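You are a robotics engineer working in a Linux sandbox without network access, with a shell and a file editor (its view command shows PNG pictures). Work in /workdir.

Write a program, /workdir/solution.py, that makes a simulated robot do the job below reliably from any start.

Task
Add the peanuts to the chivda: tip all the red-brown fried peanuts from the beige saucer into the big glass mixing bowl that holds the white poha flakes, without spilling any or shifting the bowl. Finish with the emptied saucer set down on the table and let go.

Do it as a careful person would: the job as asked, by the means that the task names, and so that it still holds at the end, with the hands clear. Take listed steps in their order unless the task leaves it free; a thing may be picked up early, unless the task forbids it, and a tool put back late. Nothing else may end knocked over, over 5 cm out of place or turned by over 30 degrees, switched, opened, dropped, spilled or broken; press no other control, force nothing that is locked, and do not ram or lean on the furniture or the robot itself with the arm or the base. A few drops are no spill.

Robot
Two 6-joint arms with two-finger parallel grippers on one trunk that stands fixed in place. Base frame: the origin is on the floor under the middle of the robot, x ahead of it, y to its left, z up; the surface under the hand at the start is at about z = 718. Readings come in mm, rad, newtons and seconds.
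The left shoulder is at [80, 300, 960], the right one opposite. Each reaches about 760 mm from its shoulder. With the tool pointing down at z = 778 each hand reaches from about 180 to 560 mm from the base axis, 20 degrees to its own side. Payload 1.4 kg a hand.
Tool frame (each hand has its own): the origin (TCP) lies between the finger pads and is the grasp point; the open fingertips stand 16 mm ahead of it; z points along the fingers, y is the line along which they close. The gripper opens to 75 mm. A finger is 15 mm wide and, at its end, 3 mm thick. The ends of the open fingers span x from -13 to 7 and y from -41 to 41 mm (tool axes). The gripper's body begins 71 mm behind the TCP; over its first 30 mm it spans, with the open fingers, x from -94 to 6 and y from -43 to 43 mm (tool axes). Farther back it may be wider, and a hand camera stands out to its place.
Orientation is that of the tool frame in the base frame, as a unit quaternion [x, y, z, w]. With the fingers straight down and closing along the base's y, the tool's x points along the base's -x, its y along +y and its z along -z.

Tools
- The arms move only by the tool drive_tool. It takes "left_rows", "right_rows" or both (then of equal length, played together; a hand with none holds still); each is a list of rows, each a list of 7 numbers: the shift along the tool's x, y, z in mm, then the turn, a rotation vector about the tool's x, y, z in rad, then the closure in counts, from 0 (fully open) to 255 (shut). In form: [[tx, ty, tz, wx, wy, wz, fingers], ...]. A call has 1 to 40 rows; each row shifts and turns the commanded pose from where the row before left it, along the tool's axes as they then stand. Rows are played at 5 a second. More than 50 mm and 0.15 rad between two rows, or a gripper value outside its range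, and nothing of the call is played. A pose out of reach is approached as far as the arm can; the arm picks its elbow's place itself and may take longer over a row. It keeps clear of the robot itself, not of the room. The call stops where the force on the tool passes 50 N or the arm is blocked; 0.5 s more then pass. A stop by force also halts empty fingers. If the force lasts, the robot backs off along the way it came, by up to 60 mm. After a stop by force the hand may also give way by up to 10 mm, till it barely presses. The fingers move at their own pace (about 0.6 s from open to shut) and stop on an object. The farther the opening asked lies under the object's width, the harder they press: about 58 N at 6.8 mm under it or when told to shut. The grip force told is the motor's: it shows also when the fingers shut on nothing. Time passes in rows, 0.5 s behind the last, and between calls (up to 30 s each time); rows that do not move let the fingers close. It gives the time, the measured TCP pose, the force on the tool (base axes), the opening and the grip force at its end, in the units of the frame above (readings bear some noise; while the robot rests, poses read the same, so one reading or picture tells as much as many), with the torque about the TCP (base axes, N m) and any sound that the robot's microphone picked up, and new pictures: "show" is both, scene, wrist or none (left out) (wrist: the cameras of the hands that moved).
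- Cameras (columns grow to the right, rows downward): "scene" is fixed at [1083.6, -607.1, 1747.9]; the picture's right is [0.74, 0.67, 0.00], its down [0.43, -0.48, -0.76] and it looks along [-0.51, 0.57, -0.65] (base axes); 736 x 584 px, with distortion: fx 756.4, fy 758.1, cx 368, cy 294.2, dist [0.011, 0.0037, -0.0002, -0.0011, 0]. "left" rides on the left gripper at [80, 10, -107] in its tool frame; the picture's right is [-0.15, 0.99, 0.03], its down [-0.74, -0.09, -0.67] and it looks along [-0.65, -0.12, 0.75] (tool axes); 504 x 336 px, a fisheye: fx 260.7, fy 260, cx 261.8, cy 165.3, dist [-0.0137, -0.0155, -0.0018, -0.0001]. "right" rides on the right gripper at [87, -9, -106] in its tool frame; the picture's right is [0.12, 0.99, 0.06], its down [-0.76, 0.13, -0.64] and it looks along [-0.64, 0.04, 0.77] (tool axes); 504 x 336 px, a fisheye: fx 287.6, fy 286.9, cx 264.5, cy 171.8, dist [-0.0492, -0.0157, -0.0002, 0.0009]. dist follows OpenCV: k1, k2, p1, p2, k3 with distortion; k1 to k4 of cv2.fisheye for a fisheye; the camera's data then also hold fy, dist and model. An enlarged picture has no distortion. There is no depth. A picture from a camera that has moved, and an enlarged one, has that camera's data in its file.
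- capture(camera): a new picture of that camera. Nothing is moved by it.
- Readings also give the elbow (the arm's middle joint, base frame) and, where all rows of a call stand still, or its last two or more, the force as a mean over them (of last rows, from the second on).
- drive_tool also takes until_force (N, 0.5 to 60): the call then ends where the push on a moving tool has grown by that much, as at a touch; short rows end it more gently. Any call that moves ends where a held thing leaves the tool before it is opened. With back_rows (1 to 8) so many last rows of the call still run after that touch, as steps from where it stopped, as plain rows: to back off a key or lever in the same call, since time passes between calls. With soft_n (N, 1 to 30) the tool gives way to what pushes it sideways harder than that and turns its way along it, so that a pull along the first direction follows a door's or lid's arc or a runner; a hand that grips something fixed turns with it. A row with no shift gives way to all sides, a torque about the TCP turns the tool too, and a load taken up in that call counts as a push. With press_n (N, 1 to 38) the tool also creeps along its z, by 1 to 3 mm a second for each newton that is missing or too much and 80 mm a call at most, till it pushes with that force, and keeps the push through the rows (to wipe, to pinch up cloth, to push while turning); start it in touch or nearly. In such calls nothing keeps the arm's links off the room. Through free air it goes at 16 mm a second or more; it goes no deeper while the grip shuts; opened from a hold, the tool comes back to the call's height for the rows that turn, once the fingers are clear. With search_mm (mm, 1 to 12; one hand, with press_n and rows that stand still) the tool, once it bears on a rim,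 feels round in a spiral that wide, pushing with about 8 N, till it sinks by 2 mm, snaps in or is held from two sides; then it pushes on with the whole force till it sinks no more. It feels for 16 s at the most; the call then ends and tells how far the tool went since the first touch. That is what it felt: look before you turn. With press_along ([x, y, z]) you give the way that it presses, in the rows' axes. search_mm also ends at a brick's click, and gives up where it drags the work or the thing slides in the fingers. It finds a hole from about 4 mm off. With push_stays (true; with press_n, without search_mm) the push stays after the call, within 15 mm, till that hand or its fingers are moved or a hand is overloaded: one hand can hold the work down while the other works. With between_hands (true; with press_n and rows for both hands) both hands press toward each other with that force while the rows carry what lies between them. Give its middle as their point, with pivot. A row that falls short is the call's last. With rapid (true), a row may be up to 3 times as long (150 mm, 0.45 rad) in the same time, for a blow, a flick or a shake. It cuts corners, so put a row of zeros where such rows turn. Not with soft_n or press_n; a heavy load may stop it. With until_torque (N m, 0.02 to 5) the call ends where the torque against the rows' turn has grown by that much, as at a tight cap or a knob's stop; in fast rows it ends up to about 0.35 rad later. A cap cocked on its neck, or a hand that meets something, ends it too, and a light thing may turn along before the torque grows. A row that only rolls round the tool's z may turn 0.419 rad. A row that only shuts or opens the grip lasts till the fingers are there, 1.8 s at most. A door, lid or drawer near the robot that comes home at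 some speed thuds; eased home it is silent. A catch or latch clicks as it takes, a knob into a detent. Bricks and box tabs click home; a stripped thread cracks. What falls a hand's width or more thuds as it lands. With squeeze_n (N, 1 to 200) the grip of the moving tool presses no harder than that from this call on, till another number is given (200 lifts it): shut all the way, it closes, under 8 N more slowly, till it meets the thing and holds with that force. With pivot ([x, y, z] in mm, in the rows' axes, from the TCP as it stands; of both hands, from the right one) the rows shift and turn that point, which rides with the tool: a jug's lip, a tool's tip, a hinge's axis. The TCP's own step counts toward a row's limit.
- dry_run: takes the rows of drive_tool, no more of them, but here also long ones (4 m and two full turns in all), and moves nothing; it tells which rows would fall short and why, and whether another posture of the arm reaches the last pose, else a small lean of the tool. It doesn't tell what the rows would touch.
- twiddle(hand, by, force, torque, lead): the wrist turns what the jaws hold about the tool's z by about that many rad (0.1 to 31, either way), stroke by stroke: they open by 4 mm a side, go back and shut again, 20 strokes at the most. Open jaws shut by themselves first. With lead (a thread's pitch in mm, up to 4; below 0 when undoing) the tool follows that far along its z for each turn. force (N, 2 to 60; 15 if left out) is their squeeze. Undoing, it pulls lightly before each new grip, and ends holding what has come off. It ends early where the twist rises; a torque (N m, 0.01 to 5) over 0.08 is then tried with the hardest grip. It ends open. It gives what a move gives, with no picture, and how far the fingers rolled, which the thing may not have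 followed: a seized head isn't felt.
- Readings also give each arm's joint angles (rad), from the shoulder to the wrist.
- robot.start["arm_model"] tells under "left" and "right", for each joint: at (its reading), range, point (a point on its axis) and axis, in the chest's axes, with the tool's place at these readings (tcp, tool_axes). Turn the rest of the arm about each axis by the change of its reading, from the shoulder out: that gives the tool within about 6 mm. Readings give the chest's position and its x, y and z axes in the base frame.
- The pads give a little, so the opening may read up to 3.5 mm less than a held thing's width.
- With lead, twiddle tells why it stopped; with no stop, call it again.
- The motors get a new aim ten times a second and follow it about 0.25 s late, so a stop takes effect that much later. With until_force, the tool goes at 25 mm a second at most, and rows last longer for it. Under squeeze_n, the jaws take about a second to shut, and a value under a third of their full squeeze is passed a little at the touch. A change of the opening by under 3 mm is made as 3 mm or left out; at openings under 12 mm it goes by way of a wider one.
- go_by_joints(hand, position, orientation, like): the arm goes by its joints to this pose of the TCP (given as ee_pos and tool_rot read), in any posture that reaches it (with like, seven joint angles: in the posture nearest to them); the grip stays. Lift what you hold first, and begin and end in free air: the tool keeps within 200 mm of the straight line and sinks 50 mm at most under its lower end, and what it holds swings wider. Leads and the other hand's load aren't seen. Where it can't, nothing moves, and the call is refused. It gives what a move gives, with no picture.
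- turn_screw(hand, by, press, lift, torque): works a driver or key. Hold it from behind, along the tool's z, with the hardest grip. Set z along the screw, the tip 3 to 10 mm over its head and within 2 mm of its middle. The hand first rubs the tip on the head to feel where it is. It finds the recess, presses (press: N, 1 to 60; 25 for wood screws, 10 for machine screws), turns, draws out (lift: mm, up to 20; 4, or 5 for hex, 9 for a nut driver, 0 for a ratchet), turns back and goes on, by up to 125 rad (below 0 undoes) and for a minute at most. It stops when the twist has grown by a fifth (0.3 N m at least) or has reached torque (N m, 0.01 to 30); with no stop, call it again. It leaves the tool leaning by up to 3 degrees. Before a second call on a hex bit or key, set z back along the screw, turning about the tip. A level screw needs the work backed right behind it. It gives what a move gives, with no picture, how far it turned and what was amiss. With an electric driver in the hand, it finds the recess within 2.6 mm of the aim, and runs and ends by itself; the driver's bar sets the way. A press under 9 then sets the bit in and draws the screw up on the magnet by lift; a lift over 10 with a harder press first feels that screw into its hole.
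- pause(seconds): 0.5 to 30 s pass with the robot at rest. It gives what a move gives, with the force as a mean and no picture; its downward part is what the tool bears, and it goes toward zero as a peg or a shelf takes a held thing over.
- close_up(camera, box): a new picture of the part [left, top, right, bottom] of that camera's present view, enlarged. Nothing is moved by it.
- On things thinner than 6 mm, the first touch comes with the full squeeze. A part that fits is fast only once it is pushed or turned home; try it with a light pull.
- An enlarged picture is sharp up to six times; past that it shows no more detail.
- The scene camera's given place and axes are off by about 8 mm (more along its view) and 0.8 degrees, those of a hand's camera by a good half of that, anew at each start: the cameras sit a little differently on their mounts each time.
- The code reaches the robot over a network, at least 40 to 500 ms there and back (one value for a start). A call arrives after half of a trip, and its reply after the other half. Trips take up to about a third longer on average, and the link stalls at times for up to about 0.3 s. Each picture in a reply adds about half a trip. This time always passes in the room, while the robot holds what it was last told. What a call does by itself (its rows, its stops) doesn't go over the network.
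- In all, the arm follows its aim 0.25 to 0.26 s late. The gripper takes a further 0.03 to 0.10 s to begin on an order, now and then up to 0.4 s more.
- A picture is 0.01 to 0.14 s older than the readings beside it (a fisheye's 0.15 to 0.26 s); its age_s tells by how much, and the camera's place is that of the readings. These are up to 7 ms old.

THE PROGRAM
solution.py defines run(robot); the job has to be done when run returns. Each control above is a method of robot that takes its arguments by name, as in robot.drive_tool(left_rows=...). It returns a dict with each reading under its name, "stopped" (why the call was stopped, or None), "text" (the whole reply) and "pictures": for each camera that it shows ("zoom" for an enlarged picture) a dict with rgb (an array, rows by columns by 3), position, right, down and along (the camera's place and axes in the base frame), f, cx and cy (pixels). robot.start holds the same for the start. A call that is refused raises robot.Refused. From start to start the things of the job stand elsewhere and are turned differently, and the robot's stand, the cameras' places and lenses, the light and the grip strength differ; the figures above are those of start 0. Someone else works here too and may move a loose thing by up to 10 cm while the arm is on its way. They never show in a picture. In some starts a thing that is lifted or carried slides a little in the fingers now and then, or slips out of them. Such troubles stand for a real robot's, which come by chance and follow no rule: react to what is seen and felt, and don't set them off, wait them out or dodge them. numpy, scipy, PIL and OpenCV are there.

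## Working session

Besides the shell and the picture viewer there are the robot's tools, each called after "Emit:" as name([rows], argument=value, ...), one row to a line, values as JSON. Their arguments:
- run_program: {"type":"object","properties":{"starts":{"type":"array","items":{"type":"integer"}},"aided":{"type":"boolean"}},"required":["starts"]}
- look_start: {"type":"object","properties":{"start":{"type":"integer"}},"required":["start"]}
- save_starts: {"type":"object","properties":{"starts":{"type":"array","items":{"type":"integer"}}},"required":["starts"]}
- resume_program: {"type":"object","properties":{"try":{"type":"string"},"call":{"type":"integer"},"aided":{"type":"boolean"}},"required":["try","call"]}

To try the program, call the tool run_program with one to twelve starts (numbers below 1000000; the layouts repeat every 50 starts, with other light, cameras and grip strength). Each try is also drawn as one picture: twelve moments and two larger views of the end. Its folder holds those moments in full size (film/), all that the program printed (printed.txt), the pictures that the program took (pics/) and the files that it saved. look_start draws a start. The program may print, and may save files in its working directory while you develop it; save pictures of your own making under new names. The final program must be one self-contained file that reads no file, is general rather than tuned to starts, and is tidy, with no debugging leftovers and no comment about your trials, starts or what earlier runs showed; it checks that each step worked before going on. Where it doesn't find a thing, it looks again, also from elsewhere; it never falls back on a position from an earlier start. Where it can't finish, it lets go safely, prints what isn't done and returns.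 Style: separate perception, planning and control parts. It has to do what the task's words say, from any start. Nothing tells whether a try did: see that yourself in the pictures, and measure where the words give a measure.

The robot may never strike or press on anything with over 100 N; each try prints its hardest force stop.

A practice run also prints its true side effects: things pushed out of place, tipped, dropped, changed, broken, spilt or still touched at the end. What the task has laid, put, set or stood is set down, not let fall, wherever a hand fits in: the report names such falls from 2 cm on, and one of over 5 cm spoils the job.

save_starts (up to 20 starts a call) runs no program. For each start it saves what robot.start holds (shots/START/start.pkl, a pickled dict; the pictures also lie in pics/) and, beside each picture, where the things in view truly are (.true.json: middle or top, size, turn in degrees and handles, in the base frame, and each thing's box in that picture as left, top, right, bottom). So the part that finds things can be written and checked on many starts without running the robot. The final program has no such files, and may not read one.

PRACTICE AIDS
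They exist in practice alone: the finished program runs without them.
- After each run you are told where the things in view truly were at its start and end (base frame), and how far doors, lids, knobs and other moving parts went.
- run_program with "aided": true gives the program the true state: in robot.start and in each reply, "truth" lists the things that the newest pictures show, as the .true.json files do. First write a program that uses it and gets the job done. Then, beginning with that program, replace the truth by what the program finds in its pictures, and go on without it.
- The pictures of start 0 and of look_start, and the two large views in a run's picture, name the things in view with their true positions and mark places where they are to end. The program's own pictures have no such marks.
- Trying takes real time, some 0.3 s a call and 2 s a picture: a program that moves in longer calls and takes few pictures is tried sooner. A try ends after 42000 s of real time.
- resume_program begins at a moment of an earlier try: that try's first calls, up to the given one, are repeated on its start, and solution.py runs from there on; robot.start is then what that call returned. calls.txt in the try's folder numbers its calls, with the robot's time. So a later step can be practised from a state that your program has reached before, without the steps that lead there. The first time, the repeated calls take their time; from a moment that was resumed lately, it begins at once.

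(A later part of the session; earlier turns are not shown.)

Emit:
run_program(starts=[13,18,2,20,0,26], aided=true)

```text
start 13: the program ran to its end; ended at 124 s after 71 calls; force stops 0; side effects: none; picture: runs/041_start13/film.png
truly, at the start (base frame, mm): saucer of fried peanuts middle [371.0, -83.0, 753.0], turned 67.0 degrees; glass mixing bowl middle [682.0, 178.0, 804.0], turned -29.0 degrees; saucer of chana dal middle [538.0, 457.0, 750.0], turned -90.0 degrees; spoon middle [586.0, -247.0, 748.0], turned 1.0 degrees; teaspoon middle [621.0, -316.0, 746.0], turned 18.0 degrees; napkin middle [627.0, -439.0, 741.0], its own corners [[524.0, -352.0, 740.0], [525.0, -358.0, 741.0], [531.0, -356.0, 742.0], [534.0, -353.0, 744.0]], 26% lying open; steel snack bowl middle [447.0, 577.0, 760.0], turned -99.0 degrees; round wooden board middle [660.0, 177.0, 752.0], turned -85.0 degrees; openwork place mat middle [680.0, 181.0, 740.0], turned -85.0 degrees; flowered plate middle [638.0, -83.0, 751.0], turned -57.0 degrees; salt cup middle [723.0, -225.0, 750.0], turned -59.0 degrees; artificial fir tree middle [762.0, 335.0, 823.0], turned -85.0 degrees; steel snack bowl middle [621.0, 581.0, 760.0], turned -63.0 degrees; kitchen scale tare button middle [409.0, 688.0, 758.0], slid to -0.0 (shut 0.0, open 2.0); turmeric cup middle [782.0, -347.0, 750.0], turned -141.0 degrees; chilli cup middle [758.0, -157.0, 750.0], turned -37.0 degrees
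truly, at the end (base frame, mm): saucer of fried peanuts middle [373.0, -78.0, 753.0], turned 63.0 degrees; glass mixing bowl middle [682.0, 178.0, 804.0], turned -29.0 degrees; saucer of chana dal middle [538.0, 457.0, 750.0], turned -90.0 degrees; steel snack bowl middle [447.0, 577.0, 760.0], turned -99.0 degrees
truly, parts that move: kitchen scale tare button slides from 0 (shut) to 2 (open) mm: -0 at the start, -0 to -0 on the way, -0 at the end
                                                                                                                                                                                                                                                                                                                                                                                                                                                                                                                                                                                                                                                                                                                                                                                                                                                                                                                                                                                                                                                                                                                                                                                                                                                                                                                                                                                                                                                                                                                                                                                                                                                                                                                                                                                                                                                                                                                                                                                                                    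                                                                                                                                                                                                                                                                                                                                                                                                                                                                                                                                                                      end 123.6

start 18: the program ran to its end; ended at 309 s after 170 calls; force stops 0; side effects: none; picture: runs/041_start18/film.png
truly, at the start (base frame, mm): saucer of fried peanuts middle [332.0, -89.0, 823.0], turned 111.0 degrees; glass mixing bowl middle [715.0, 70.0, 879.0], turned -84.0 degrees; saucer of chana dal middle [569.0, 387.0, 819.0], turned -63.0 degrees; spoon middle [566.0, -357.0, 817.0], turned -30.0 degrees; steel snack bowl middle [536.0, 532.0, 830.0], turned -39.0 degrees; flowered plate middle [661.0, -200.0, 820.0], turned -61.0 degrees; teaspoon middle [647.0, -464.0, 816.0], turned 6.0 degrees; napkin middle [621.0, -596.0, 810.0], its own corners [[514.0, -491.0, 808.0], [514.0, -498.0, 810.0], [521.0, -496.0, 811.0], [525.0, -493.0, 812.0]], 26% lying open; round wooden board middle [706.0, 87.0, 821.0], turned -89.0 degrees; kitchen scale tare button middle [519.0, 661.0, 828.0], slid to -0.0 (shut 0.0, open 2.0); steel snack bowl middle [709.0, 525.0, 830.0], turned -46.0 degrees; salt cup middle [772.0, -426.0, 820.0], turned -126.0 degrees; openwork place mat middle [729.0, 90.0, 809.0], turned -89.0 degrees; chilli cup middle [823.0, -320.0, 820.0], turned -121.0 degrees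; artificial fir tree middle [831.0, 255.0, 898.0], turned -89.0 degrees; artificial spider plant middle [824.0, -132.0, 907.0], turned -89.0 degrees
truly, at the end (base frame, mm): saucer of fried peanuts middle [336.0, -77.0, 823.0], turned 106.0 degrees; glass mixing bowl middle [715.0, 70.0, 879.0], turned -84.0 degrees; saucer of chana dal middle [569.0, 387.0, 819.0], turned -63.0 degrees; spoon middle [566.0, -357.0, 817.0], turned -30.0 degrees; steel snack bowl middle [536.0, 532.0, 830.0], turned -39.0 degrees; teaspoon middle [647.0, -464.0, 816.0], turned 6.0 degrees
truly, parts that move: kitchen scale tare button slides from 0 (shut) to 2 (open) mm: -0 at the start, -0 to -0 on the way, -0 at the end
                                                                                                                                                                                                                                                                                                                                                                                                                                                                                                                                                                                                                                                                                                                                                                                                                                                                                                                                                                                                                                                                                                                                                                                                                                                                                                                                                                                                                                                                                                                                                                                                                                                                                                                                       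                                                                                                                                                                                                                                                                                                                                                                                                                                                                                                                                                                                                                                                                                                                                                                                                                                                   end 308.9

start 2: the program ran to its end; ended at 193 s after 106 calls; force stops 0; side effects: none; picture: runs/041_start2/film.png
truly, at the start (base frame, mm): saucer of fried peanuts middle [357.0, -258.0, 785.0], turned -173.0 degrees; glass mixing bowl middle [724.0, 80.0, 837.0], turned 111.0 degrees; spoon middle [553.0, -328.0, 780.0], turned -27.0 degrees; saucer of chana dal middle [612.0, 375.0, 782.0], turned -55.0 degrees; teaspoon middle [576.0, -427.0, 779.0], turned 7.0 degrees; flowered plate middle [639.0, -190.0, 783.0], turned -66.0 degrees; steel snack bowl middle [581.0, 526.0, 792.0], turned -146.0 degrees; napkin middle [574.0, -552.0, 773.0], its own corners [[482.0, -448.0, 772.0], [482.0, -454.0, 773.0], [489.0, -452.0, 774.0], [492.0, -450.0, 776.0]], 26% lying open; salt cup middle [706.0, -424.0, 783.0], turned -54.0 degrees; steel snack bowl middle [713.0, 478.0, 792.0], turned -51.0 degrees; kitchen scale tare button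 middle [552.0, 644.0, 790.0], slid to -0.0 (shut 0.0, open 2.0); round wooden board middle [701.0, 71.0, 784.0], turned -94.0 degrees; chilli cup middle [799.0, -333.0, 783.0], turned -76.0 degrees; openwork place mat middle [722.0, 73.0, 772.0], turned -94.0 degrees; artificial spider plant middle [794.0, -138.0, 868.0], turned -94.0 degrees; artificial fir tree middle [828.0, 218.0, 856.0], turned -94.0 degrees
truly, at the end (base frame, mm): saucer of fried peanuts middle [359.0, -273.0, 785.0], turned -171.0 degrees; glass mixing bowl middle [724.0, 80.0, 837.0], turned 111.0 degrees; saucer of chana dal middle [612.0, 375.0, 782.0], turned -55.0 degrees
truly, parts that move: kitchen scale tare button slides from 0 (shut) to 2 (open) mm: -0 at the start, -0 to -0 on the way, -0 at the end
                                                                                                                                                                                                                                                                                                                                                                                                                                                                                                                                                                                                                                                                                                                                                                                                                                                                                                                                                                                                                                                                                                                                                                                                                                                                                                                                                                                                                                                                                                                                                                                                                                                     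                                                                                                                                                                                                                                                                                                                                                                                                                                                                                                                                                                                                                                                                                                                                                                                                                                                                                                                                     end 192.6

start 20: the program ran to its end; ended at 122 s after 63 calls; force stops 0; side effects: none; picture: runs/041_start20/film.png
truly, at the start (base frame, mm): saucer of fried peanuts middle [380.0, -49.0, 784.0], turned 164.0 degrees; glass mixing bowl middle [677.0, 19.0, 836.0], turned 68.0 degrees; saucer of chana dal middle [546.0, 335.0, 781.0], turned -47.0 degrees; spoon middle [497.0, -379.0, 778.0], turned -25.0 degrees; teaspoon middle [478.0, -440.0, 777.0], turned -22.0 degrees; flowered plate middle [595.0, -216.0, 781.0], turned -66.0 degrees; steel snack bowl middle [520.0, 496.0, 791.0], turned -103.0 degrees; salt cup middle [641.0, -376.0, 781.0], turned -140.0 degrees; napkin middle [528.0, -580.0, 772.0], its own corners [[436.0, -475.0, 770.0], [435.0, -481.0, 772.0], [443.0, -479.0, 772.0], [446.0, -477.0, 774.0]], 26% lying open; steel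 snack bowl middle [658.0, 474.0, 791.0], turned -148.0 degrees; kitchen scale tare button middle [529.0, 614.0, 788.0], slid to -0.0 (shut 0.0, open 2.0); chilli cup middle [750.0, -302.0, 781.0], turned -95.0 degrees; turmeric cup middle [690.0, -508.0, 781.0], turned -131.0 degrees; round wooden board middle [659.0, 47.0, 783.0], turned -94.0 degrees; artificial spider plant middle [752.0, -165.0, 863.0], turned -94.0 degrees; openwork place mat middle [680.0, 48.0, 771.0], turned -94.0 degrees
truly, at the end (base frame, mm): saucer of fried peanuts middle [376.0, -39.0, 784.0], turned 158.0 degrees; glass mixing bowl middle [677.0, 19.0, 836.0], turned 68.0 degrees; saucer of chana dal middle [546.0, 335.0, 781.0], turned -47.0 degrees; spoon middle [497.0, -379.0, 778.0], turned -25.0 degrees; teaspoon middle [478.0, -440.0, 777.0], turned -22.0 degrees; steel snack bowl middle [520.0, 496.0, 791.0], turned -103.0 degrees; flowered plate middle [595.0, -216.0, 781.0], turned -66.0 degrees; salt cup middle [641.0, -376.0, 781.0], turned -140.0 degrees; napkin middle [528.0, -580.0, 772.0], its own corners [[436.0, -475.0, 770.0], [435.0, -481.0, 772.0], [443.0, -479.0, 772.0], [446.0, -477.0, 774.0]], 26% lying open
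truly, parts that move: kitchen scale tare button slides from 0 (shut) to 2 (open) mm: -0 at the start, -0 to -0 on the way, -0 at the end
                                                                                                                                                                                                                                                                                                                                                                                                                                                                                                                                                                                                                                                                                                                                                                                                                                                                                                                                                                                                                                                                                                                                                                                                                                                                                                                                                                                                                                                                                                                                                                                                                                                                                                                                                                                                                                                                                                                                                                                                                                                                                                                                                                                                                                                                                                                                                     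                                                                                                                                                                                                                                     end 121.5

start 0: the program ran to its end; ended at 113 s after 53 calls; force stops 0; side effects: none; picture: runs/041_start0/film.png
truly, at the start (base frame, mm): saucer of fried peanuts middle [370.0, 54.0, 731.0], turned 52.0 degrees; glass mixing bowl middle [672.0, 216.0, 781.0], turned 95.0 degrees; teaspoon middle [600.0, -271.0, 724.0], turned 2.0 degrees; spoon middle [587.0, -186.0, 726.0], turned -14.0 degrees; saucer of chana dal middle [549.0, 499.0, 728.0], turned -84.0 degrees; napkin middle [667.0, -407.0, 720.0], its own corners [[560.0, -324.0, 718.0], [561.0, -330.0, 720.0], [567.0, -327.0, 721.0], [570.0, -324.0, 722.0]], 26% lying open; round wooden board middle [677.0, 216.0, 730.0], turned -83.0 degrees; steel snack bowl middle [449.0, 614.0, 738.0], turned -131.0 degrees; openwork place mat middle [697.0, 221.0, 719.0], turned -83.0 degrees; flowered plate middle [664.0, -47.0, 729.0], turned -55.0 degrees; artificial fir tree middle [773.0, 380.0, 796.0], turned -83.0 degrees; salt cup middle [781.0, -255.0, 729.0], turned -53.0 degrees; steel snack bowl middle [625.0, 630.0, 738.0], turned -50.0 degrees; turmeric cup middle [806.0, -333.0, 729.0], turned -102.0 degrees
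truly, at the end (base frame, mm): saucer of fried peanuts middle [369.0, 60.0, 731.0], turned 52.0 degrees; glass mixing bowl middle [672.0, 216.0, 781.0], turned 95.0 degrees; steel snack bowl middle [449.0, 614.0, 738.0], turned -131.0 degrees; saucer of chana dal middle [549.0, 499.0, 728.0], turned -84.0 degrees
                                                                                                                                                                                                                                                                                                                                                                                                                                                                                                                                                                                                                                                                                                                                                                                                                                                                                                                                                                                                                                                                                                                                                                                                                                                                                                                                                                                                                                                                                                                                                                                                                                                                                                                                                                                                                                                                                                                                                                                                                                                                                                                                                                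                                                                                                                                                                                                                                                                                                                                                                                                                          end 113.3

start 26: the program ran to its end; ended at 121 s after 67 calls; force stops 0; side effects: none; picture: runs/041_start26/film.png
truly, at the start (base frame, mm): saucer of fried peanuts middle [391.0, -52.0, 828.0], turned 135.0 degrees; glass mixing bowl middle [757.0, 130.0, 884.0], turned -22.0 degrees; saucer of chana dal middle [563.0, 430.0, 825.0], turned -109.0 degrees; spoon middle [641.0, -329.0, 823.0], turned 41.0 degrees; teaspoon middle [681.0, -405.0, 821.0], turned 13.0 degrees; steel snack bowl middle [556.0, 603.0, 835.0], turned -121.0 degrees; flowered plate middle [711.0, -141.0, 825.0], turned -56.0 degrees; round wooden board middle [727.0, 146.0, 827.0], turned -84.0 degrees; openwork place mat middle [749.0, 152.0, 814.0], turned -84.0 degrees; steel snack bowl middle [676.0, 571.0, 835.0], turned -64.0 degrees; napkin middle [710.0, -535.0, 815.0], its own corners [[594.0, -442.0, 814.0], [595.0, -449.0, 815.0], [602.0, -446.0, 816.0], [605.0, -443.0, 817.0]], 26% lying open; kitchen scale tare button middle [499.0, 705.0, 833.0], slid to -0.0 (shut 0.0, open 2.0); artificial fir tree middle [834.0, 324.0, 899.0], turned -84.0 degrees
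truly, at the end (base frame, mm): saucer of fried peanuts middle [388.0, -52.0, 828.0], turned 133.0 degrees; glass mixing bowl middle [757.0, 130.0, 884.0], turned -22.0 degrees; saucer of chana dal middle [563.0, 430.0, 825.0], turned -109.0 degrees; spoon middle [641.0, -329.0, 823.0], turned 41.0 degrees
truly, parts that move: kitchen scale tare button slides from 0 (shut) to 2 (open) mm: -0 at the start, -0 to -0 on the way, -0 at the end
                                                                                                                                                                                                                                                                                                                                                                                                                                                                                                                                                                                                                                                                                                                                                                                                                                                                                                                                                                                                                                                                                                                                                                                                                                                                                                                                                                                                                                                                                                                                                                                                                                                                                                                                                                                                                                                                                                                                                                                                                             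                                                                                                                                                                                                                                                                                                                                                                                                                                                                                                                                                             end 121.3
```

```bash
cd /workdir && python3 tmp/sm.py 041
```

```text
* 041_start0 left -1 113.3 s   area ['0.0']
   seat 3.8 off 1.1
   in [ 0.4 -0.1 -0.2] rot [ 1.9  0.4 -0.4] tilt 1.7 | bite -2 -2 -9 -10 -10 -10 -9 -9 -9 -10 -10 -10 -10 | cx -5 -5 -4 -6 -5 -5 -6 -6 -6 -4 -4 -3 -3 | op 3.8 3.5
   lip (-10 -10 15) (-3 -8 6) (2 -10 13) gap 31.0 hand 53.0 bowl SSLLLL
* 041_start13 left -1 123.6 s   area ['0.0']
   seat 5.3 4.6 3.8 off -8.0 7.0 1.7
   in [ 0.2 -0.  -0.3] rot [ 1.4  0.9 -0.9] tilt 1.5 | bite 4 4 1 -1 -4 -6 -6 -5 -5 -5 -5 -5 -8 | cx -6 -6 -2 -1 -3 -2 -2 -3 -3 -3 -3 -3 -0 | op 3.8 3.4
   lip (-12 -2 11) (-11 -1 2) (-8 -2 12) gap 31.0 hand 41.0 bowl SSLLLL
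* 041_start18 left -1 left -1 left -1 308.9 s ['Setback: the saucer slid by 10 mm in the fingers', 'Setback: peanuts are left in the saucer']  area ['597.1', '0.0']
   seat 4.4 4.0 4.6 5.0 4.2 4.3 off 3.2 2.8 3.8 5.4 1.1 -1.2
   in [-0.9 -0.8 -0.5] rot [ 2.5  0.3 -0.3] tilt 2.3 | bite -1 -1 -11 -14 -3 -3 -6 -7 -7 -5 -5 -6 -6 -6 -6 -6 -6 2 2 2 2 2 1 1 4 1 0 -7 -6 -10 | cx -8 -8 -7 -3 -8 -8 -8 -8 -8 -7 -7 -7 -7 -7 -7 -7 -7 -6 -6 -6 -6 -6 -8 -6 -8 -6 -6 -6 -0 4 | op 4.0 3.8 4.2 4.1 4.3
   lip (-13 -4 4) (-7 -4 3) (-5 -8 11) (-10 0 -1) (-7 -2 13) gap 27.0 hand 30.0 bowl SSLSSLLLLSSLLLL
* 041_start2 left -1 left -1 192.6 s ['Setback: the left arm was stopped: stopped in row 6 (left hand): the held thing left the tool; the commanded p']  area ['0.0']
   seat 5.4 4.0 5.4 4.0 off -8.3 2.3 -8.8 2.3
   in [ 0.2 -1.2 -0.4] rot [ 2.8  1.9 -1.9] tilt 3.8 | bite 1 1 2 2 -4 -5 -5 -5 -6 -6 -6 -8 -7 -9 -18 | cx -7 -7 -7 -8 -4 -4 -4 -4 -4 -4 -4 -2 -2 -2 1 | op 4.0 3.6 3.4 3.1
   lip (-11 -2 16) (-10 -1 4) (-6 -7 14) gap 29.0 hand 44.0 bowl SSLSSLLLL
* 041_start20 left -1 121.5 s   area ['0.0']
   seat 5.3 4.0 off 6.5 0.3
   in [-0.3 -0.2 -0.3] rot [ 3.3 -0.9  0.9] tilt 3.3 | bite -5 -5 -9 -7 -7 -8 -8 -8 -7 -7 -7 -10 -9 | cx -7 -7 -7 -6 -6 -4 2 2 3 3 3 6 7 | op 4.0 3.6
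   lip (-5 -3 13) (-10 -2 1) (-9 -3 11) gap 30.0 hand 49.0 bowl SSLLLL
* 041_start26 left -1 121.3 s   area ['0.0']
   seat 4.6 4.2 off -3.6 -1.4
   in [ 0.7 -1.3 -0.7] rot [ 2.4 -0.   0. ] tilt 2.0 | bite 2 3 3 5 5 1 3 4 4 1 1 -2 -2 | cx -5 -5 -5 -6 -6 -6 -4 -5 -1 -6 -6 -4 -4 | op 4.2 4.0
   lip (-13 -4 13) (-13 -1 10) (-6 -2 19) gap 24.0 hand 39.0 bowl SSLLLL
```

```bash
cd /workdir && wc -l src/*.py && cat src/a_head.py src/b_see.py
```

```text
  188 src/a_head.py
  319 src/b_see.py
  138 src/c_belief.py
  240 src/d_plan.py
   88 src/e_control.py
  353 src/f_job.py
 1326 total
"""Tips the peanuts from the beige saucer into the glass bowl and sets the saucer down again.

Perception traces the rims of both vessels and fuses them into one belief, which also calibrates
the arm and the cameras. Planning picks a hand, a grip on the saucer's wall and a tipping motion.
Control plays these motions on the soft joints. The job at the end ties the parts together.
Lengths are in mm and angles in rad; a pose is a pair (position, rotation matrix).
"""
from collections import namedtuple
from copy import copy

import cv2
import numpy as np
from scipy import fft
from scipy.ndimage import gaussian_filter, gaussian_filter1d, map_coordinates, maximum_filter
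from scipy.optimize import least_squares
from scipy.spatial.transform import Rotation

# ======================================================================================
# Geometry
# ======================================================================================

DEG = np.pi / 180
UP = np.array([0.0, 0.0, 1.0])

# Balls (x, y, z, radius) in the tool frame that cover the fingers, gripper, wrist and camera.
HAND_BALLS = np.array([
    [-3, 0, 8, 11], [-12, 0, -18, 20], [-16, 0, -48, 26], [-48, 0, -55, 24], [-78, 0, -70, 22],
    [-6, 34, -84, 17], [-6, -34, -84, 17], [-82, 34, -84, 17], [-82, -34, -84, 17], [-6, 0, -84, 17],
    [-44, 30, -84, 20], [-44, -30, -84, 20], [-44, 0, -125, 34], [-44, 0, -166, 45],
    [20, 0, -130, 10], [55, 0, -123, 10], [92, 0, -116, 26]], float)

Circle = namedtuple("Circle", "centre normal radius")


def norm(v):
    return np.linalg.norm(v, axis=-1)


def unit(v):
    return v / np.maximum(norm(v), 1e-12)[..., None]


def wrap(angle):
    return (angle + np.pi) % (2 * np.pi) - np.pi


def heading(angle):
    return np.stack([np.cos(angle), np.sin(angle), np.zeros_like(angle)], -1)


def bearing(v):
    return np.arctan2(v[..., 1], v[..., 0])


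def turn(rotvec):
    return Rotation.from_rotvec(rotvec).as_matrix()


def rotvec_of(matrix):
    return Rotation.from_matrix(matrix).as_rotvec()


def about(axis, angle):
    """Rotation matrices about the coordinate axis 0, 1 or 2."""
    i, j = (axis + 1) % 3, (axis + 2) % 3
    m = np.zeros(np.shape(angle) + (3, 3))
    m[..., axis, axis] = 1
    m[..., i, i] = m[..., j, j] = np.cos(angle)
    m[..., j, i] = np.sin(angle)
    m[..., i, j] = -m[..., j, i]
    return m


def turn_onto(a, b):
    """The least rotation that takes the unit vector a to b."""
    axis = np.cross(a, b)
    return turn(unit(axis) * np.arctan2(norm(axis), a @ b))


def plane_axes(normal):
    first = unit(np.cross(normal, np.eye(3)[np.argmin(abs(normal))]))
    return first, np.cross(normal, first)


def circle_points(circle, count=120):
    a, b = plane_axes(circle.normal)
    t = np.arange(count)[:, None] * 2 * np.pi / count
    return circle.centre + circle.radius * (np.cos(t) * a + np.sin(t) * b)


def placed(pose, points):
    """Points given in the frame of a pose (or of many poses), in the base frame."""
    return pose[0][..., None, :] + points @ np.swapaxes(pose[1], -1, -2)


def segment_gap(points, a, b):
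    """Distance of points from the line segment between a and b."""
    along = np.sum((points - a) * (b - a), -1) / np.sum((b - a) ** 2, -1)
    return norm(points - a - np.clip(along, 0, 1)[..., None] * (b - a))


def straight(start, end, count=20):
    """Poses along the straight way between two poses."""
    t = np.linspace(0, 1, count)[:, None]
    return start[0] + t * (end[0] - start[0]), turn(t * rotvec_of(end[1] @ start[1].T)) @ start[1]


def ramp(value, low, high):
    return np.clip((value - low) / (high - low), 0, 1)


def kalman(x, cov, terms, news, noise):
    """A state and its covariance after a linear measurement that differs by news from what was expected."""
    gain = cov @ terms.T @ np.linalg.inv(terms @ cov @ terms.T + np.eye(len(news)) * np.square(noise))
    rest = np.eye(len(x)) - gain @ terms
    return x + gain @ news, rest @ cov @ rest.T + gain * np.square(noise) @ gain.T


class Chain:
    """Kinematics of one arm. Its joints are: yaw, shoulder, elbow, wrist pitch, wrist bend, roll."""

    SHOULDER, UPPER, FORE, KINK, NECK = 20.0, 264.0, 252.25, 0.2402, 74.0
    HAND = np.array([44.0, 0.0, 166.3])
    MOVING = [0, 1, 3, 4, 5, 6]

    def __init__(self, name, start):
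        model = start["arm_model"][name]
        self.outward = 1 if name == "left" else -1
        self.base = np.add(start["chest position"], [*model["point"][0][:2], model["point"][1][2]])
        self.zero, self.tilt = np.zeros(6), np.eye(3)
        ends = np.array([self.joints(q) for q in np.transpose(model["range"])])
        self.low, self.high = ends.min(0) + 0.07, ends.max(0) - 0.07
        self.low[2] = self.KINK + 0.15

    def corrected(self, zero, shift, tilt):
        """This arm with errors of its joints' zeros and of its foot's place."""
        chain = copy(self)
        chain.zero, chain.base, chain.tilt = zero, self.base + shift, turn([*tilt, 0])
        return chain

    def joints(self, reading):
        s = -self.outward
        return (np.array(reading, float)[self.MOVING] - [0, 0, 0, 0, np.pi / 2, 0]) * [s, 1, 1, 1, s, s]

    def links(self, q):
        """Shoulder, elbow, end of the forearm and middle of the wrist."""
        q = q + self.zero
        out = heading(q[..., 0])
        points = [self.SHOULDER * out]
        for length, lean in ((self.UPPER, q[..., 1]), (self.FORE, q[..., 1] + q[..., 2] - self.KINK),
                             (self.NECK, q[..., 1:4].sum(-1))):
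            points.append(points[-1] + length * (np.sin(lean)[..., None] * out + np.cos(lean)[..., None] * UP))
        return self.base + np.stack(points, -2) @ self.tilt.T

    def pose(self, q):
        a = q + self.zero
        rot = (self.tilt @ about(2, a[..., 0]) @ about(1, a[..., 1:4].sum(-1))
               @ about(0, a[..., 4]) @ about(2, a[..., 5]))
        return self.links(q)[..., 3, :] + rot @ self.HAND, rot

    def solve(self, pose):
        """Joints for a pose. Beyond the reach the elbow comes out past its limit."""
        wrist = (pose[0] - pose[1] @ self.HAND - self.base) @ self.tilt
        yaw = bearing(wrist)
        m = about(2, -yaw) @ self.tilt.T @ pose[1]
        lean = wrap(np.arctan2(m[..., 0, 2], m[..., 2, 2]) - np.pi / 2) + np.pi / 2
        out = norm(wrist[..., :2]) - self.SHOULDER - self.NECK * np.sin(lean)
        rise = wrist[..., 2] - self.NECK * np.cos(lean)
        cos = (out ** 2 + rise ** 2 - self.UPPER ** 2 - self.FORE ** 2) / (2 * self.UPPER * self.FORE)
        fold = np.arccos(np.clip(cos, -1, 1)) - np.maximum(cos - 1, 0)
        shoulder = np.arctan2(out, rise) - np.arctan2(self.FORE * np.sin(fold), self.UPPER + self.FORE * np.cos(fold))
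        elbow = fold + self.KINK
        bend, roll = -np.arcsin(np.clip(m[..., 1, 2], -1, 1)), np.arctan2(m[..., 1, 0], m[..., 1, 1])
        return np.stack([yaw, shoulder, elbow, lean - shoulder - elbow, bend, roll], -1) - self.zero

    def margin(self, q):
        """How far the tightest joint is from its limit."""
        return np.minimum(q - self.low, self.high - q).min(-1)

    def levers(self, q, point):
        """Torque (N m) on each joint from a weight of 1 N at a point of the tool frame."""
        def height(q):
            position, rot = self.pose(q)
            return (position + rot @ point)[..., 2]

        return height(q)[..., None] - height(q[..., None, :] + np.eye(6) / 1000)


# ======================================================================================
# Perception
# ======================================================================================

SAUCER, BOWL = "saucer", "bowl"
HANDS = ("left", "right")
USUAL_TABLE = 785.0
USUAL_RADIUS = {SAUCER: 71.0, BOWL: 85.5}    # the bowl's is that of the middle of its rim's bead
HEIGHT = {SAUCER: 0.38, BOWL: 1.26}          # of the rim over the table, in radii (the bowl is on a board)
BEAD = 0.038                                 # half the thickness of the bowl's rim, in radii

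# The saucer's outside from top to foot: radius and depth, in radii of its rim.
PROFILE = ((0.965, 0), (0.995, 0.035), (0.83, 0.21), (0.64, 0.38))

# The outline of a shut finger, as the hand's camera sees it, in the tool frame; and how far off that camera may be.
FINGER_OUTLINE = np.array([[7, 20.1, -45], [7, 9.4, -20], [7, 5.2, -5], [7, 2.3, 14.3], [7, 0, 14.3],
                           [-8.8, 0, 14.3], [-19.4, 0, 0], [-37.6, 0, -30]])
CAMERA_DOUBT = 3.5

# A traced rim: its circle, the parameters of that, rays to its edge (camera axes), the share of the whole
# rim that was found, and the share of its visible part.
Sighting = namedtuple("Sighting", "circle x rays share clarity")


class View:
    """A picture with its camera."""

    def __init__(self, picture):
        self.rgb = cv2.GaussianBlur(np.asarray(picture["rgb"], np.float32), (0, 0), 0.6)
        self.hidden = np.zeros(self.rgb.shape[:2], np.uint8)
        self.position = np.array(picture["position"], float)
        self.rot = turn(rotvec_of(np.column_stack([picture[axis] for axis in ("right", "down", "along")])))
        self.focal = np.array([picture["f"], picture.get("fy", picture["f"])], float)
        self.middle = np.array([picture["cx"], picture["cy"]], float)
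        self.fisheye = picture.get("model") == "fisheye"
        self.dist = np.array(picture.get("dist", np.zeros(5)), float)

    def seen_from(self, position, rot):
        view = copy(self)
        view.position, view.rot = position, rot
        return view

    def project(self, points):
        """Pixels of the points, and which of them lie in the picture."""
        x, y, z = np.moveaxis((points - self.position) @ self.rot, -1, 0)
        off = np.hypot(x, y) + 1e-9
        angle = np.arctan2(off, z)
        if self.fisheye:
            scale = angle * np.polyval([*self.dist[3::-1], 1], np.minimum(angle, 1.3) ** 2) / off
            x, y = x * scale, y * scale
        else:
            k1, k2, p1, p2, k3 = self.dist
            x, y = x / np.maximum(z, 1), y / np.maximum(z, 1)
            r2 = np.minimum(x * x + y * y, 1)
            scale = 1 + r2 * (k1 + r2 * (k2 + r2 * k3))
            x, y = (x * scale + 2 * p1 * x * y + p2 * (r2 + 2 * x * x),
                    y * scale + 2 * p2 * x * y + p1 * (r2 + 2 * y * y))
        pixels = np.clip(np.stack([x, y], -1) * self.focal + self.middle, -5000, 5000).astype(np.float32)
        inside = np.all((pixels > 1) & (pixels < np.array(self.rgb.shape[1::-1]) - 2), -1) & (angle < 1.05)
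        return pixels, inside

    def outline(self, points):
        """Mask of the pixels that the convex hull of the points covers."""
        hull = cv2.convexHull(self.project(points)[0].round().astype(np.int32))
        return cv2.fillConvexPoly(np.zeros_like(self.hidden), hull, 1)

    def without(self, points):
        """This view, less what the body with these corners hides."""
        view = copy(self)
        view.hidden = self.hidden | self.outline(points)
        return view

    def colours(self, points):
        """Colours at a grid of points, and which of them can be seen."""
        pixels, inside = self.project(points)
        return (cv2.remap(self.rgb, pixels, None, cv2.INTER_LINEAR, borderMode=cv2.BORDER_REPLICATE),
                inside & (cv2.remap(self.hidden, pixels, None, cv2.INTER_NEAREST) == 0))


def without_fingers(view, tool, opening):
    corners = np.array([[x, opening / 2 + y, z] for z, xs, ys in ((15, (-12, 7), (-1, 4)), (-71, (-45, 7), (-1, 30)))
                        for x in xs for y in ys])
    return view.without(placed(tool, corners)).without(placed(tool, corners * [1, -1, 1]))


def without_arm(view, chain, q):
    ball = unit(np.array([[x, y, z] for x in (-1, 0, 1) for y in (-1, 0, 1) for z in (-1, 0, 1)], float))
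    links, hand = chain.links(q), placed(chain.pose(q), HAND_BALLS[:, :3])[:, None] + HAND_BALLS[:, 3:, None] * ball
    for part in [links[i:i + 2, None] + 42 * ball for i in range(3)] + [hand[2:-3], hand[-3:]]:
        view = view.without(part.reshape(-1, 3))
    return view


def tones(rgb):
    """Log brightness and warmth. Their differences depend little on exposure and colour cast."""
    log = np.log(rgb + 12)
    return log.mean(-1), log[..., 0] - log[..., 2]


def likeness(view, kind, circle):
    """How well the colours inside, on and outside a circle fit this vessel's rim, from 0 to 1."""
    shares = (0.84, 0.9, 0.95, 0.975, 1.0, 1.025, 1.05, 1.15, 1.25)
    spokes = circle_points(circle, 72) - circle.centre
    rgb, seen = view.colours(circle.centre + np.multiply.outer(shares, spokes))
    if seen[4].mean() < 0.3:
        return 0.0
    light, warm = tones(rgb[:, seen[4]])
    inner, on, outer = warm[:2].mean(0), warm[2:7].min(0), warm[7:].mean(0)
    if kind == SAUCER:
        # A beige wall: somewhat warmer than the table around it, and no darker.
        return (ramp(np.percentile(inner - outer, 35), 0.03, 0.14) * ramp(np.median(inner - outer), 0.8, 0.55)
                * ramp(np.median(light[:2] - light[7:]), -0.25, 0.05))
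    # A colourless rim, through which and around which the wooden board shows.
    return ramp(np.percentile(inner - on, 60), 0.03, 0.15) * ramp(np.percentile(outer - on, 75), 0.03, 0.15)


def edge_field(rgb, blur):
    """Edges as complex numbers: their size (up to 1) is the edge's strength, their angle twice its direction."""
    tensor = sum(((cv2.Scharr(a, -1, 1, 0) + 1j * cv2.Scharr(a, -1, 0, 1)) / 32) ** 2 for a in tones(rgb))
    real, imag, size = (cv2.GaussianBlur(a, (0, 0), blur) for a in (tensor.real, tensor.imag, abs(tensor)))
    return ((real + 1j * imag) / (size + 0.04 ** 2)).astype(np.complex64)


def ring_scores(rgb, seen, radii):
    """For each radius and centre in a top view: how much of that ring runs along edges."""
    field = edge_field(rgb, 1.0) * seen
    pad = int(max(radii)) + 3
    shape = [fft.next_fast_len(n + 2 * pad) for n in field.shape]
    spectrum = fft.fft2(field, shape)
    grid = np.arange(-pad, pad + 1)
    grid = grid[None] + 1j * grid[:, None]
    scores = []
    for radius in radii:
        weight = np.clip(1 - abs(abs(grid) - radius), 0, 1)
        kernel = (weight / weight.sum() * np.exp(-2j * np.angle(grid))).astype(np.complex64)
        full = fft.ifft2(spectrum * fft.fft2(kernel, shape)).real
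        scores.append(full[pad:pad + field.shape[0], pad:pad + field.shape[1]])
    return np.array(scores)


def find_rings(view, kind, guess, span, cell=2.5):
    """Level circles within span of a guessed one that may be this vessel's rim, the likeliest first."""
    radii = guess.radius * np.arange(0.79, 1.25, 0.03)
    grid = np.arange(-span - 1.5 * guess.radius, span + 1.5 * guess.radius, cell)
    points = guess.centre + np.stack(np.broadcast_arrays(grid[None], grid[:, None], 0), -1)
    rgb, seen = view.colours(points)
    if seen.sum() < 400:
        return []
    rows, columns = np.flatnonzero(seen.any(1)), np.flatnonzero(seen.any(0))
    part = np.s_[max(rows[0] - 15, 0):rows[-1] + 15, max(columns[0] - 15, 0):columns[-1] + 15]
    scores = ring_scores(rgb[part], seen[part], radii / cell)
    peaks = np.argwhere((scores == maximum_filter(scores, (3, 5, 5))) & (scores > 0.2))
    found = []
    for i, y, x in peaks[np.argsort(-scores[tuple(peaks.T)])][:150]:
        circle = Circle(points[part][y, x], UP, radii[i])
        found.append((scores[i, y, x] * likeness(view, kind, circle), circle))
    return [circle for score, circle in sorted(found, key=lambda item: -item[0]) if score > 0.18][:5]


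def rim_response(kind, rgb, step, radius, grain):
    """How much each sample of colour profiles that run outward across a rim looks like that rim."""
    def smoothed(a, width, order=0):
        return gaussian_filter1d(a, width / step, axis=1, order=order, mode="nearest")

    def shifted(a, distance):
        return a[:, np.clip(np.arange(a.shape[1]) + int(round(distance / step)), 0, a.shape[1] - 1)]

    change = smoothed(rgb, grain, order=1) * (2.5 * grain / step) / (smoothed(rgb, 4 * grain) + 12)
    light, warm = change.mean(-1), change[..., 0] - change[..., 2]
    if kind == SAUCER:
        edge = np.maximum(np.maximum(-light, 0.5 * light) - 2 * warm, 0)
        return edge / (edge + 0.5)
    edge = np.hypot(light, warm)
    edge = edge / (edge + 0.25)
    half = BEAD * radius
    warmth = smoothed(tones(rgb)[1], 0.4 * half)
    dip = (shifted(warmth, 1.8 * half) + shifted(warmth, -1.8 * half)) / 2 - warmth
    return 0.6 * np.sqrt(shifted(edge, half) * shifted(edge, -half)) + 0.4 * np.tanh(dip / 0.25)


def rim_misses(rays, origin, circle):
    """Angle by which each ray from the origin passes outside a circle."""
    centre, normal, radius = circle.centre - origin, circle.normal, circle.radius
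    height, slant = centre @ normal, rays @ normal
    offset = height * rays - slant[:, None] * centre
    outward = unit(offset)
    gradient = height * outward - (outward @ centre + radius * np.sign(slant))[:, None] * normal
    return (norm(offset) - radius * abs(slant)) / norm(gradient)


def circles_near(guess, lean):
    """The family of circles around a guess, by five parameters of about unit size."""
    a, b = plane_axes(guess.normal)
    return lambda x: Circle(guess.centre + 25 * x[:3], unit(guess.normal + lean * (x[3] * a + x[4] * b)), guess.radius)


def trace_rim(view, kind, family, x, reach):
    """Fits a circle of a family to the rim in a picture, beginning at x, within about reach of it."""
    first = family(x)
    grain = max(0.6, 0.7 * norm(first.centre - view.position) / view.focal[0])
    tolerance = max(1.0, grain) * (1.0 if kind == SAUCER else 1.3)
    step = 0.25
    for width in np.geomspace(reach, 2.5, 4 if reach < 15 else 6):
        points = circle_points(family(x)) - view.position
        across = unit(np.cross(np.roll(points, -1, 0) - np.roll(points, 1, 0), points))
        across *= np.sign(np.sum(across * (points - points.mean(0))))
        offsets = np.arange(-width - 8, width + 8, step)
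        samples = points[:, None] + offsets[:, None] * across[:, None]
        rgb, seen = view.colours(samples + view.position)
        visible = seen[:, len(offsets) // 2]
        response = rim_response(kind, rgb, step, first.radius, grain) * seen
        nearness = (1 - 0.3 * (offsets / width) ** 2) * (abs(offsets) <= width)
        best = np.arange(len(points)), np.argmax(gaussian_filter1d(response, 1.0, axis=0, mode="wrap") * nearness, 1)
        clear = (response[best] > 0.27) & visible
        if clear.sum() < 20:
            return Sighting(first, x, np.zeros((0, 3)), 0.0, 0.0)
        rays, ranges = unit(samples[best][clear]), norm(points[clear])
        weights = ranges / max(0.6 * tolerance, width / 4)
        x = least_squares(lambda x: np.r_[np.arcsinh(rim_misses(rays, view.position, family(x)) * weights), x],
                          x, max_nfev=25).x
    good = abs(rim_misses(rays, view.position, family(x))) * ranges < tolerance
    return Sighting(family(x), x, rays[good] @ view.rot, good.sum() / len(points), good.sum() / visible.sum())


def search_rim(view, kind, guess, span, lean):
    """Sightings of a vessel within span of a guess, the best first. The camera may be off by about lean."""
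    found = []
    tips = [(0, 0), (1, 0), (-1, 0), (0, 1), (0, -1)] if lean > 0.05 else [(0, 0)]
    for tip in tips:
        error = turn([tip[0] * lean, tip[1] * lean, 0])
        for ring in find_rings(view.seen_from(view.position, error @ view.rot), kind, guess, span):
            ring = Circle(view.position + (ring.centre - view.position) @ error, UP @ error, ring.radius)
            sighting = trace_rim(view, kind, circles_near(ring, lean), np.zeros(5), 9)
            like = likeness(view, kind, sighting.circle)
            if sighting.share > 0.45 and sighting.clarity > 0.65 and like > 0.4:
                found.append((sighting.share * sighting.clarity * like, sighting))
        if any(score > 0.7 for score, _ in found):
            break
    return [sighting for _, sighting in sorted(found, key=lambda item: -item[0])]


def saucer_shell(radius, count=24):
    """Points on the saucer's outside, in its own frame: first those of its rim."""
    return np.concatenate([circle_points(Circle(-depth * radius * UP, UP, share * radius), count)
                           for share, depth in PROFILE])


def as_complex(pixels):
    return pixels[..., 0] + 1j * pixels[..., 1]


def fit_outline(view, outlines, count):
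    """Finds count parameters, of about unit size, at which an outline runs along the picture's edges.

    outlines gives for rows of parameters their points in the picture and the unit normals there.
    Also tells how much of the outline runs along edges, for the parameters found and for zeros.
    """
    def scores(x):
        spots, normals = outlines(x)
        along = map_coordinates(field, [spots.imag, spots.real], order=1) / normals ** 2
        return along.real.clip(0).mean(1) - 0.004 * norm(x) ** 2

    edges = edge_field(view.rgb, 0.7) * (view.hidden == 0)
    random = np.random.default_rng(0)
    best = zeros = np.zeros((1, count))
    for spread, blur in ((1.3, 3.0), (0.6, 2.0), (0.35, 1.4), (0.2, 1.0), (0.12, 0.7), (0.06, 0.7)):
        field = gaussian_filter(edges, blur) * max(blur / 1.5, 1)
        x = np.r_[best, zeros, best[np.arange(700) % len(best)] + spread * random.normal(size=(700, count))]
        best = x[np.argsort(-scores(x))[:20]]
    return best[0], *scores(np.r_[best[:1], zeros])


def trace_fingers(view, tool, opening):
    """How far a hand's camera lies from its given place (tool axes), by the outline of the open fingers."""
    def outlines(x):
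        spots, ahead = as_complex(view.project(placed(tool, points[:, None] - CAMERA_DOUBT * x[:, None]))[0])
        return spots, 1j * np.exp(1j * np.angle(ahead - spots))

    points = np.concatenate([np.linspace(a, b, int(norm(b - a) / 2.5) + 1, endpoint=False)
                             for a, b in zip(FINGER_OUTLINE, FINGER_OUTLINE[1:])]) + [0, opening / 2, 0]
    points = np.stack([(points[:-1] + points[1:]) / 2, points[1:]])
    points = np.concatenate([points, points * [1, -1, 1]], 1)
    x, score, _ = fit_outline(view, outlines, 3)
    return CAMERA_DOUBT * x if score > 0.35 else None


def trace_held(view, tool, hold, radius, doubt):
    """The saucer's pose in the fingers, where it may have shifted and turned by about doubt from the given hold."""
    def holds(x):
        swing = turn(x[..., 3:] * doubt[3:])
        return swing @ hold.centre + x[..., :3] * doubt[:3], swing @ hold.rot

    def outlines(x):
        centre, rot = holds(x)
        pixels, _ = view.project(placed((placed(tool, centre), tool[1] @ rot), saucer_shell(radius, 48)))
        points = as_complex(pixels)
        rim = points[:, :48]
        outward = np.exp(1j * np.angle(1j * (np.roll(rim, 1, 1) - np.roll(rim, -1, 1)))).astype(np.complex64)
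        outward *= np.sign(((rim - rim.mean(1, keepdims=True)) / outward).real)
        reach = np.stack([outward.real, outward.imag], -1) @ np.swapaxes(pixels, 1, 2)
        return np.hstack([rim, np.take_along_axis(points, reach.argmax(-1), 1)]), np.tile(outward, 2)

    x, new, old = fit_outline(view, outlines, 6)
    if new < old + 0.05:
        return hold
    centre, rot = holds(x)
    return hold._replace(centre=centre, rot=turn_onto(hold.rot[:, 2], rot[:, 2]) @ hold.rot)


def peanut_area(view, saucer):
    """Area (mm2) of the patches inside the saucer's rim that are much redder than the rest of it."""
    inside = (view.outline(circle_points(saucer._replace(radius=0.9 * saucer.radius))) > 0) & (view.hidden == 0)
    log = np.log(cv2.GaussianBlur(view.rgb, (0, 0), 1.2) + 12)
    redness = log[..., 0] - log[..., 1]
    patches = (inside & (redness > np.percentile(redness[inside], 30) + 0.2)).astype(np.uint8)
    patches = cv2.morphologyEx(patches, cv2.MORPH_OPEN, np.ones((5, 5), np.uint8))
    return patches.sum() * (norm(saucer.centre - view.position) / view.focal[0]) ** 2
```

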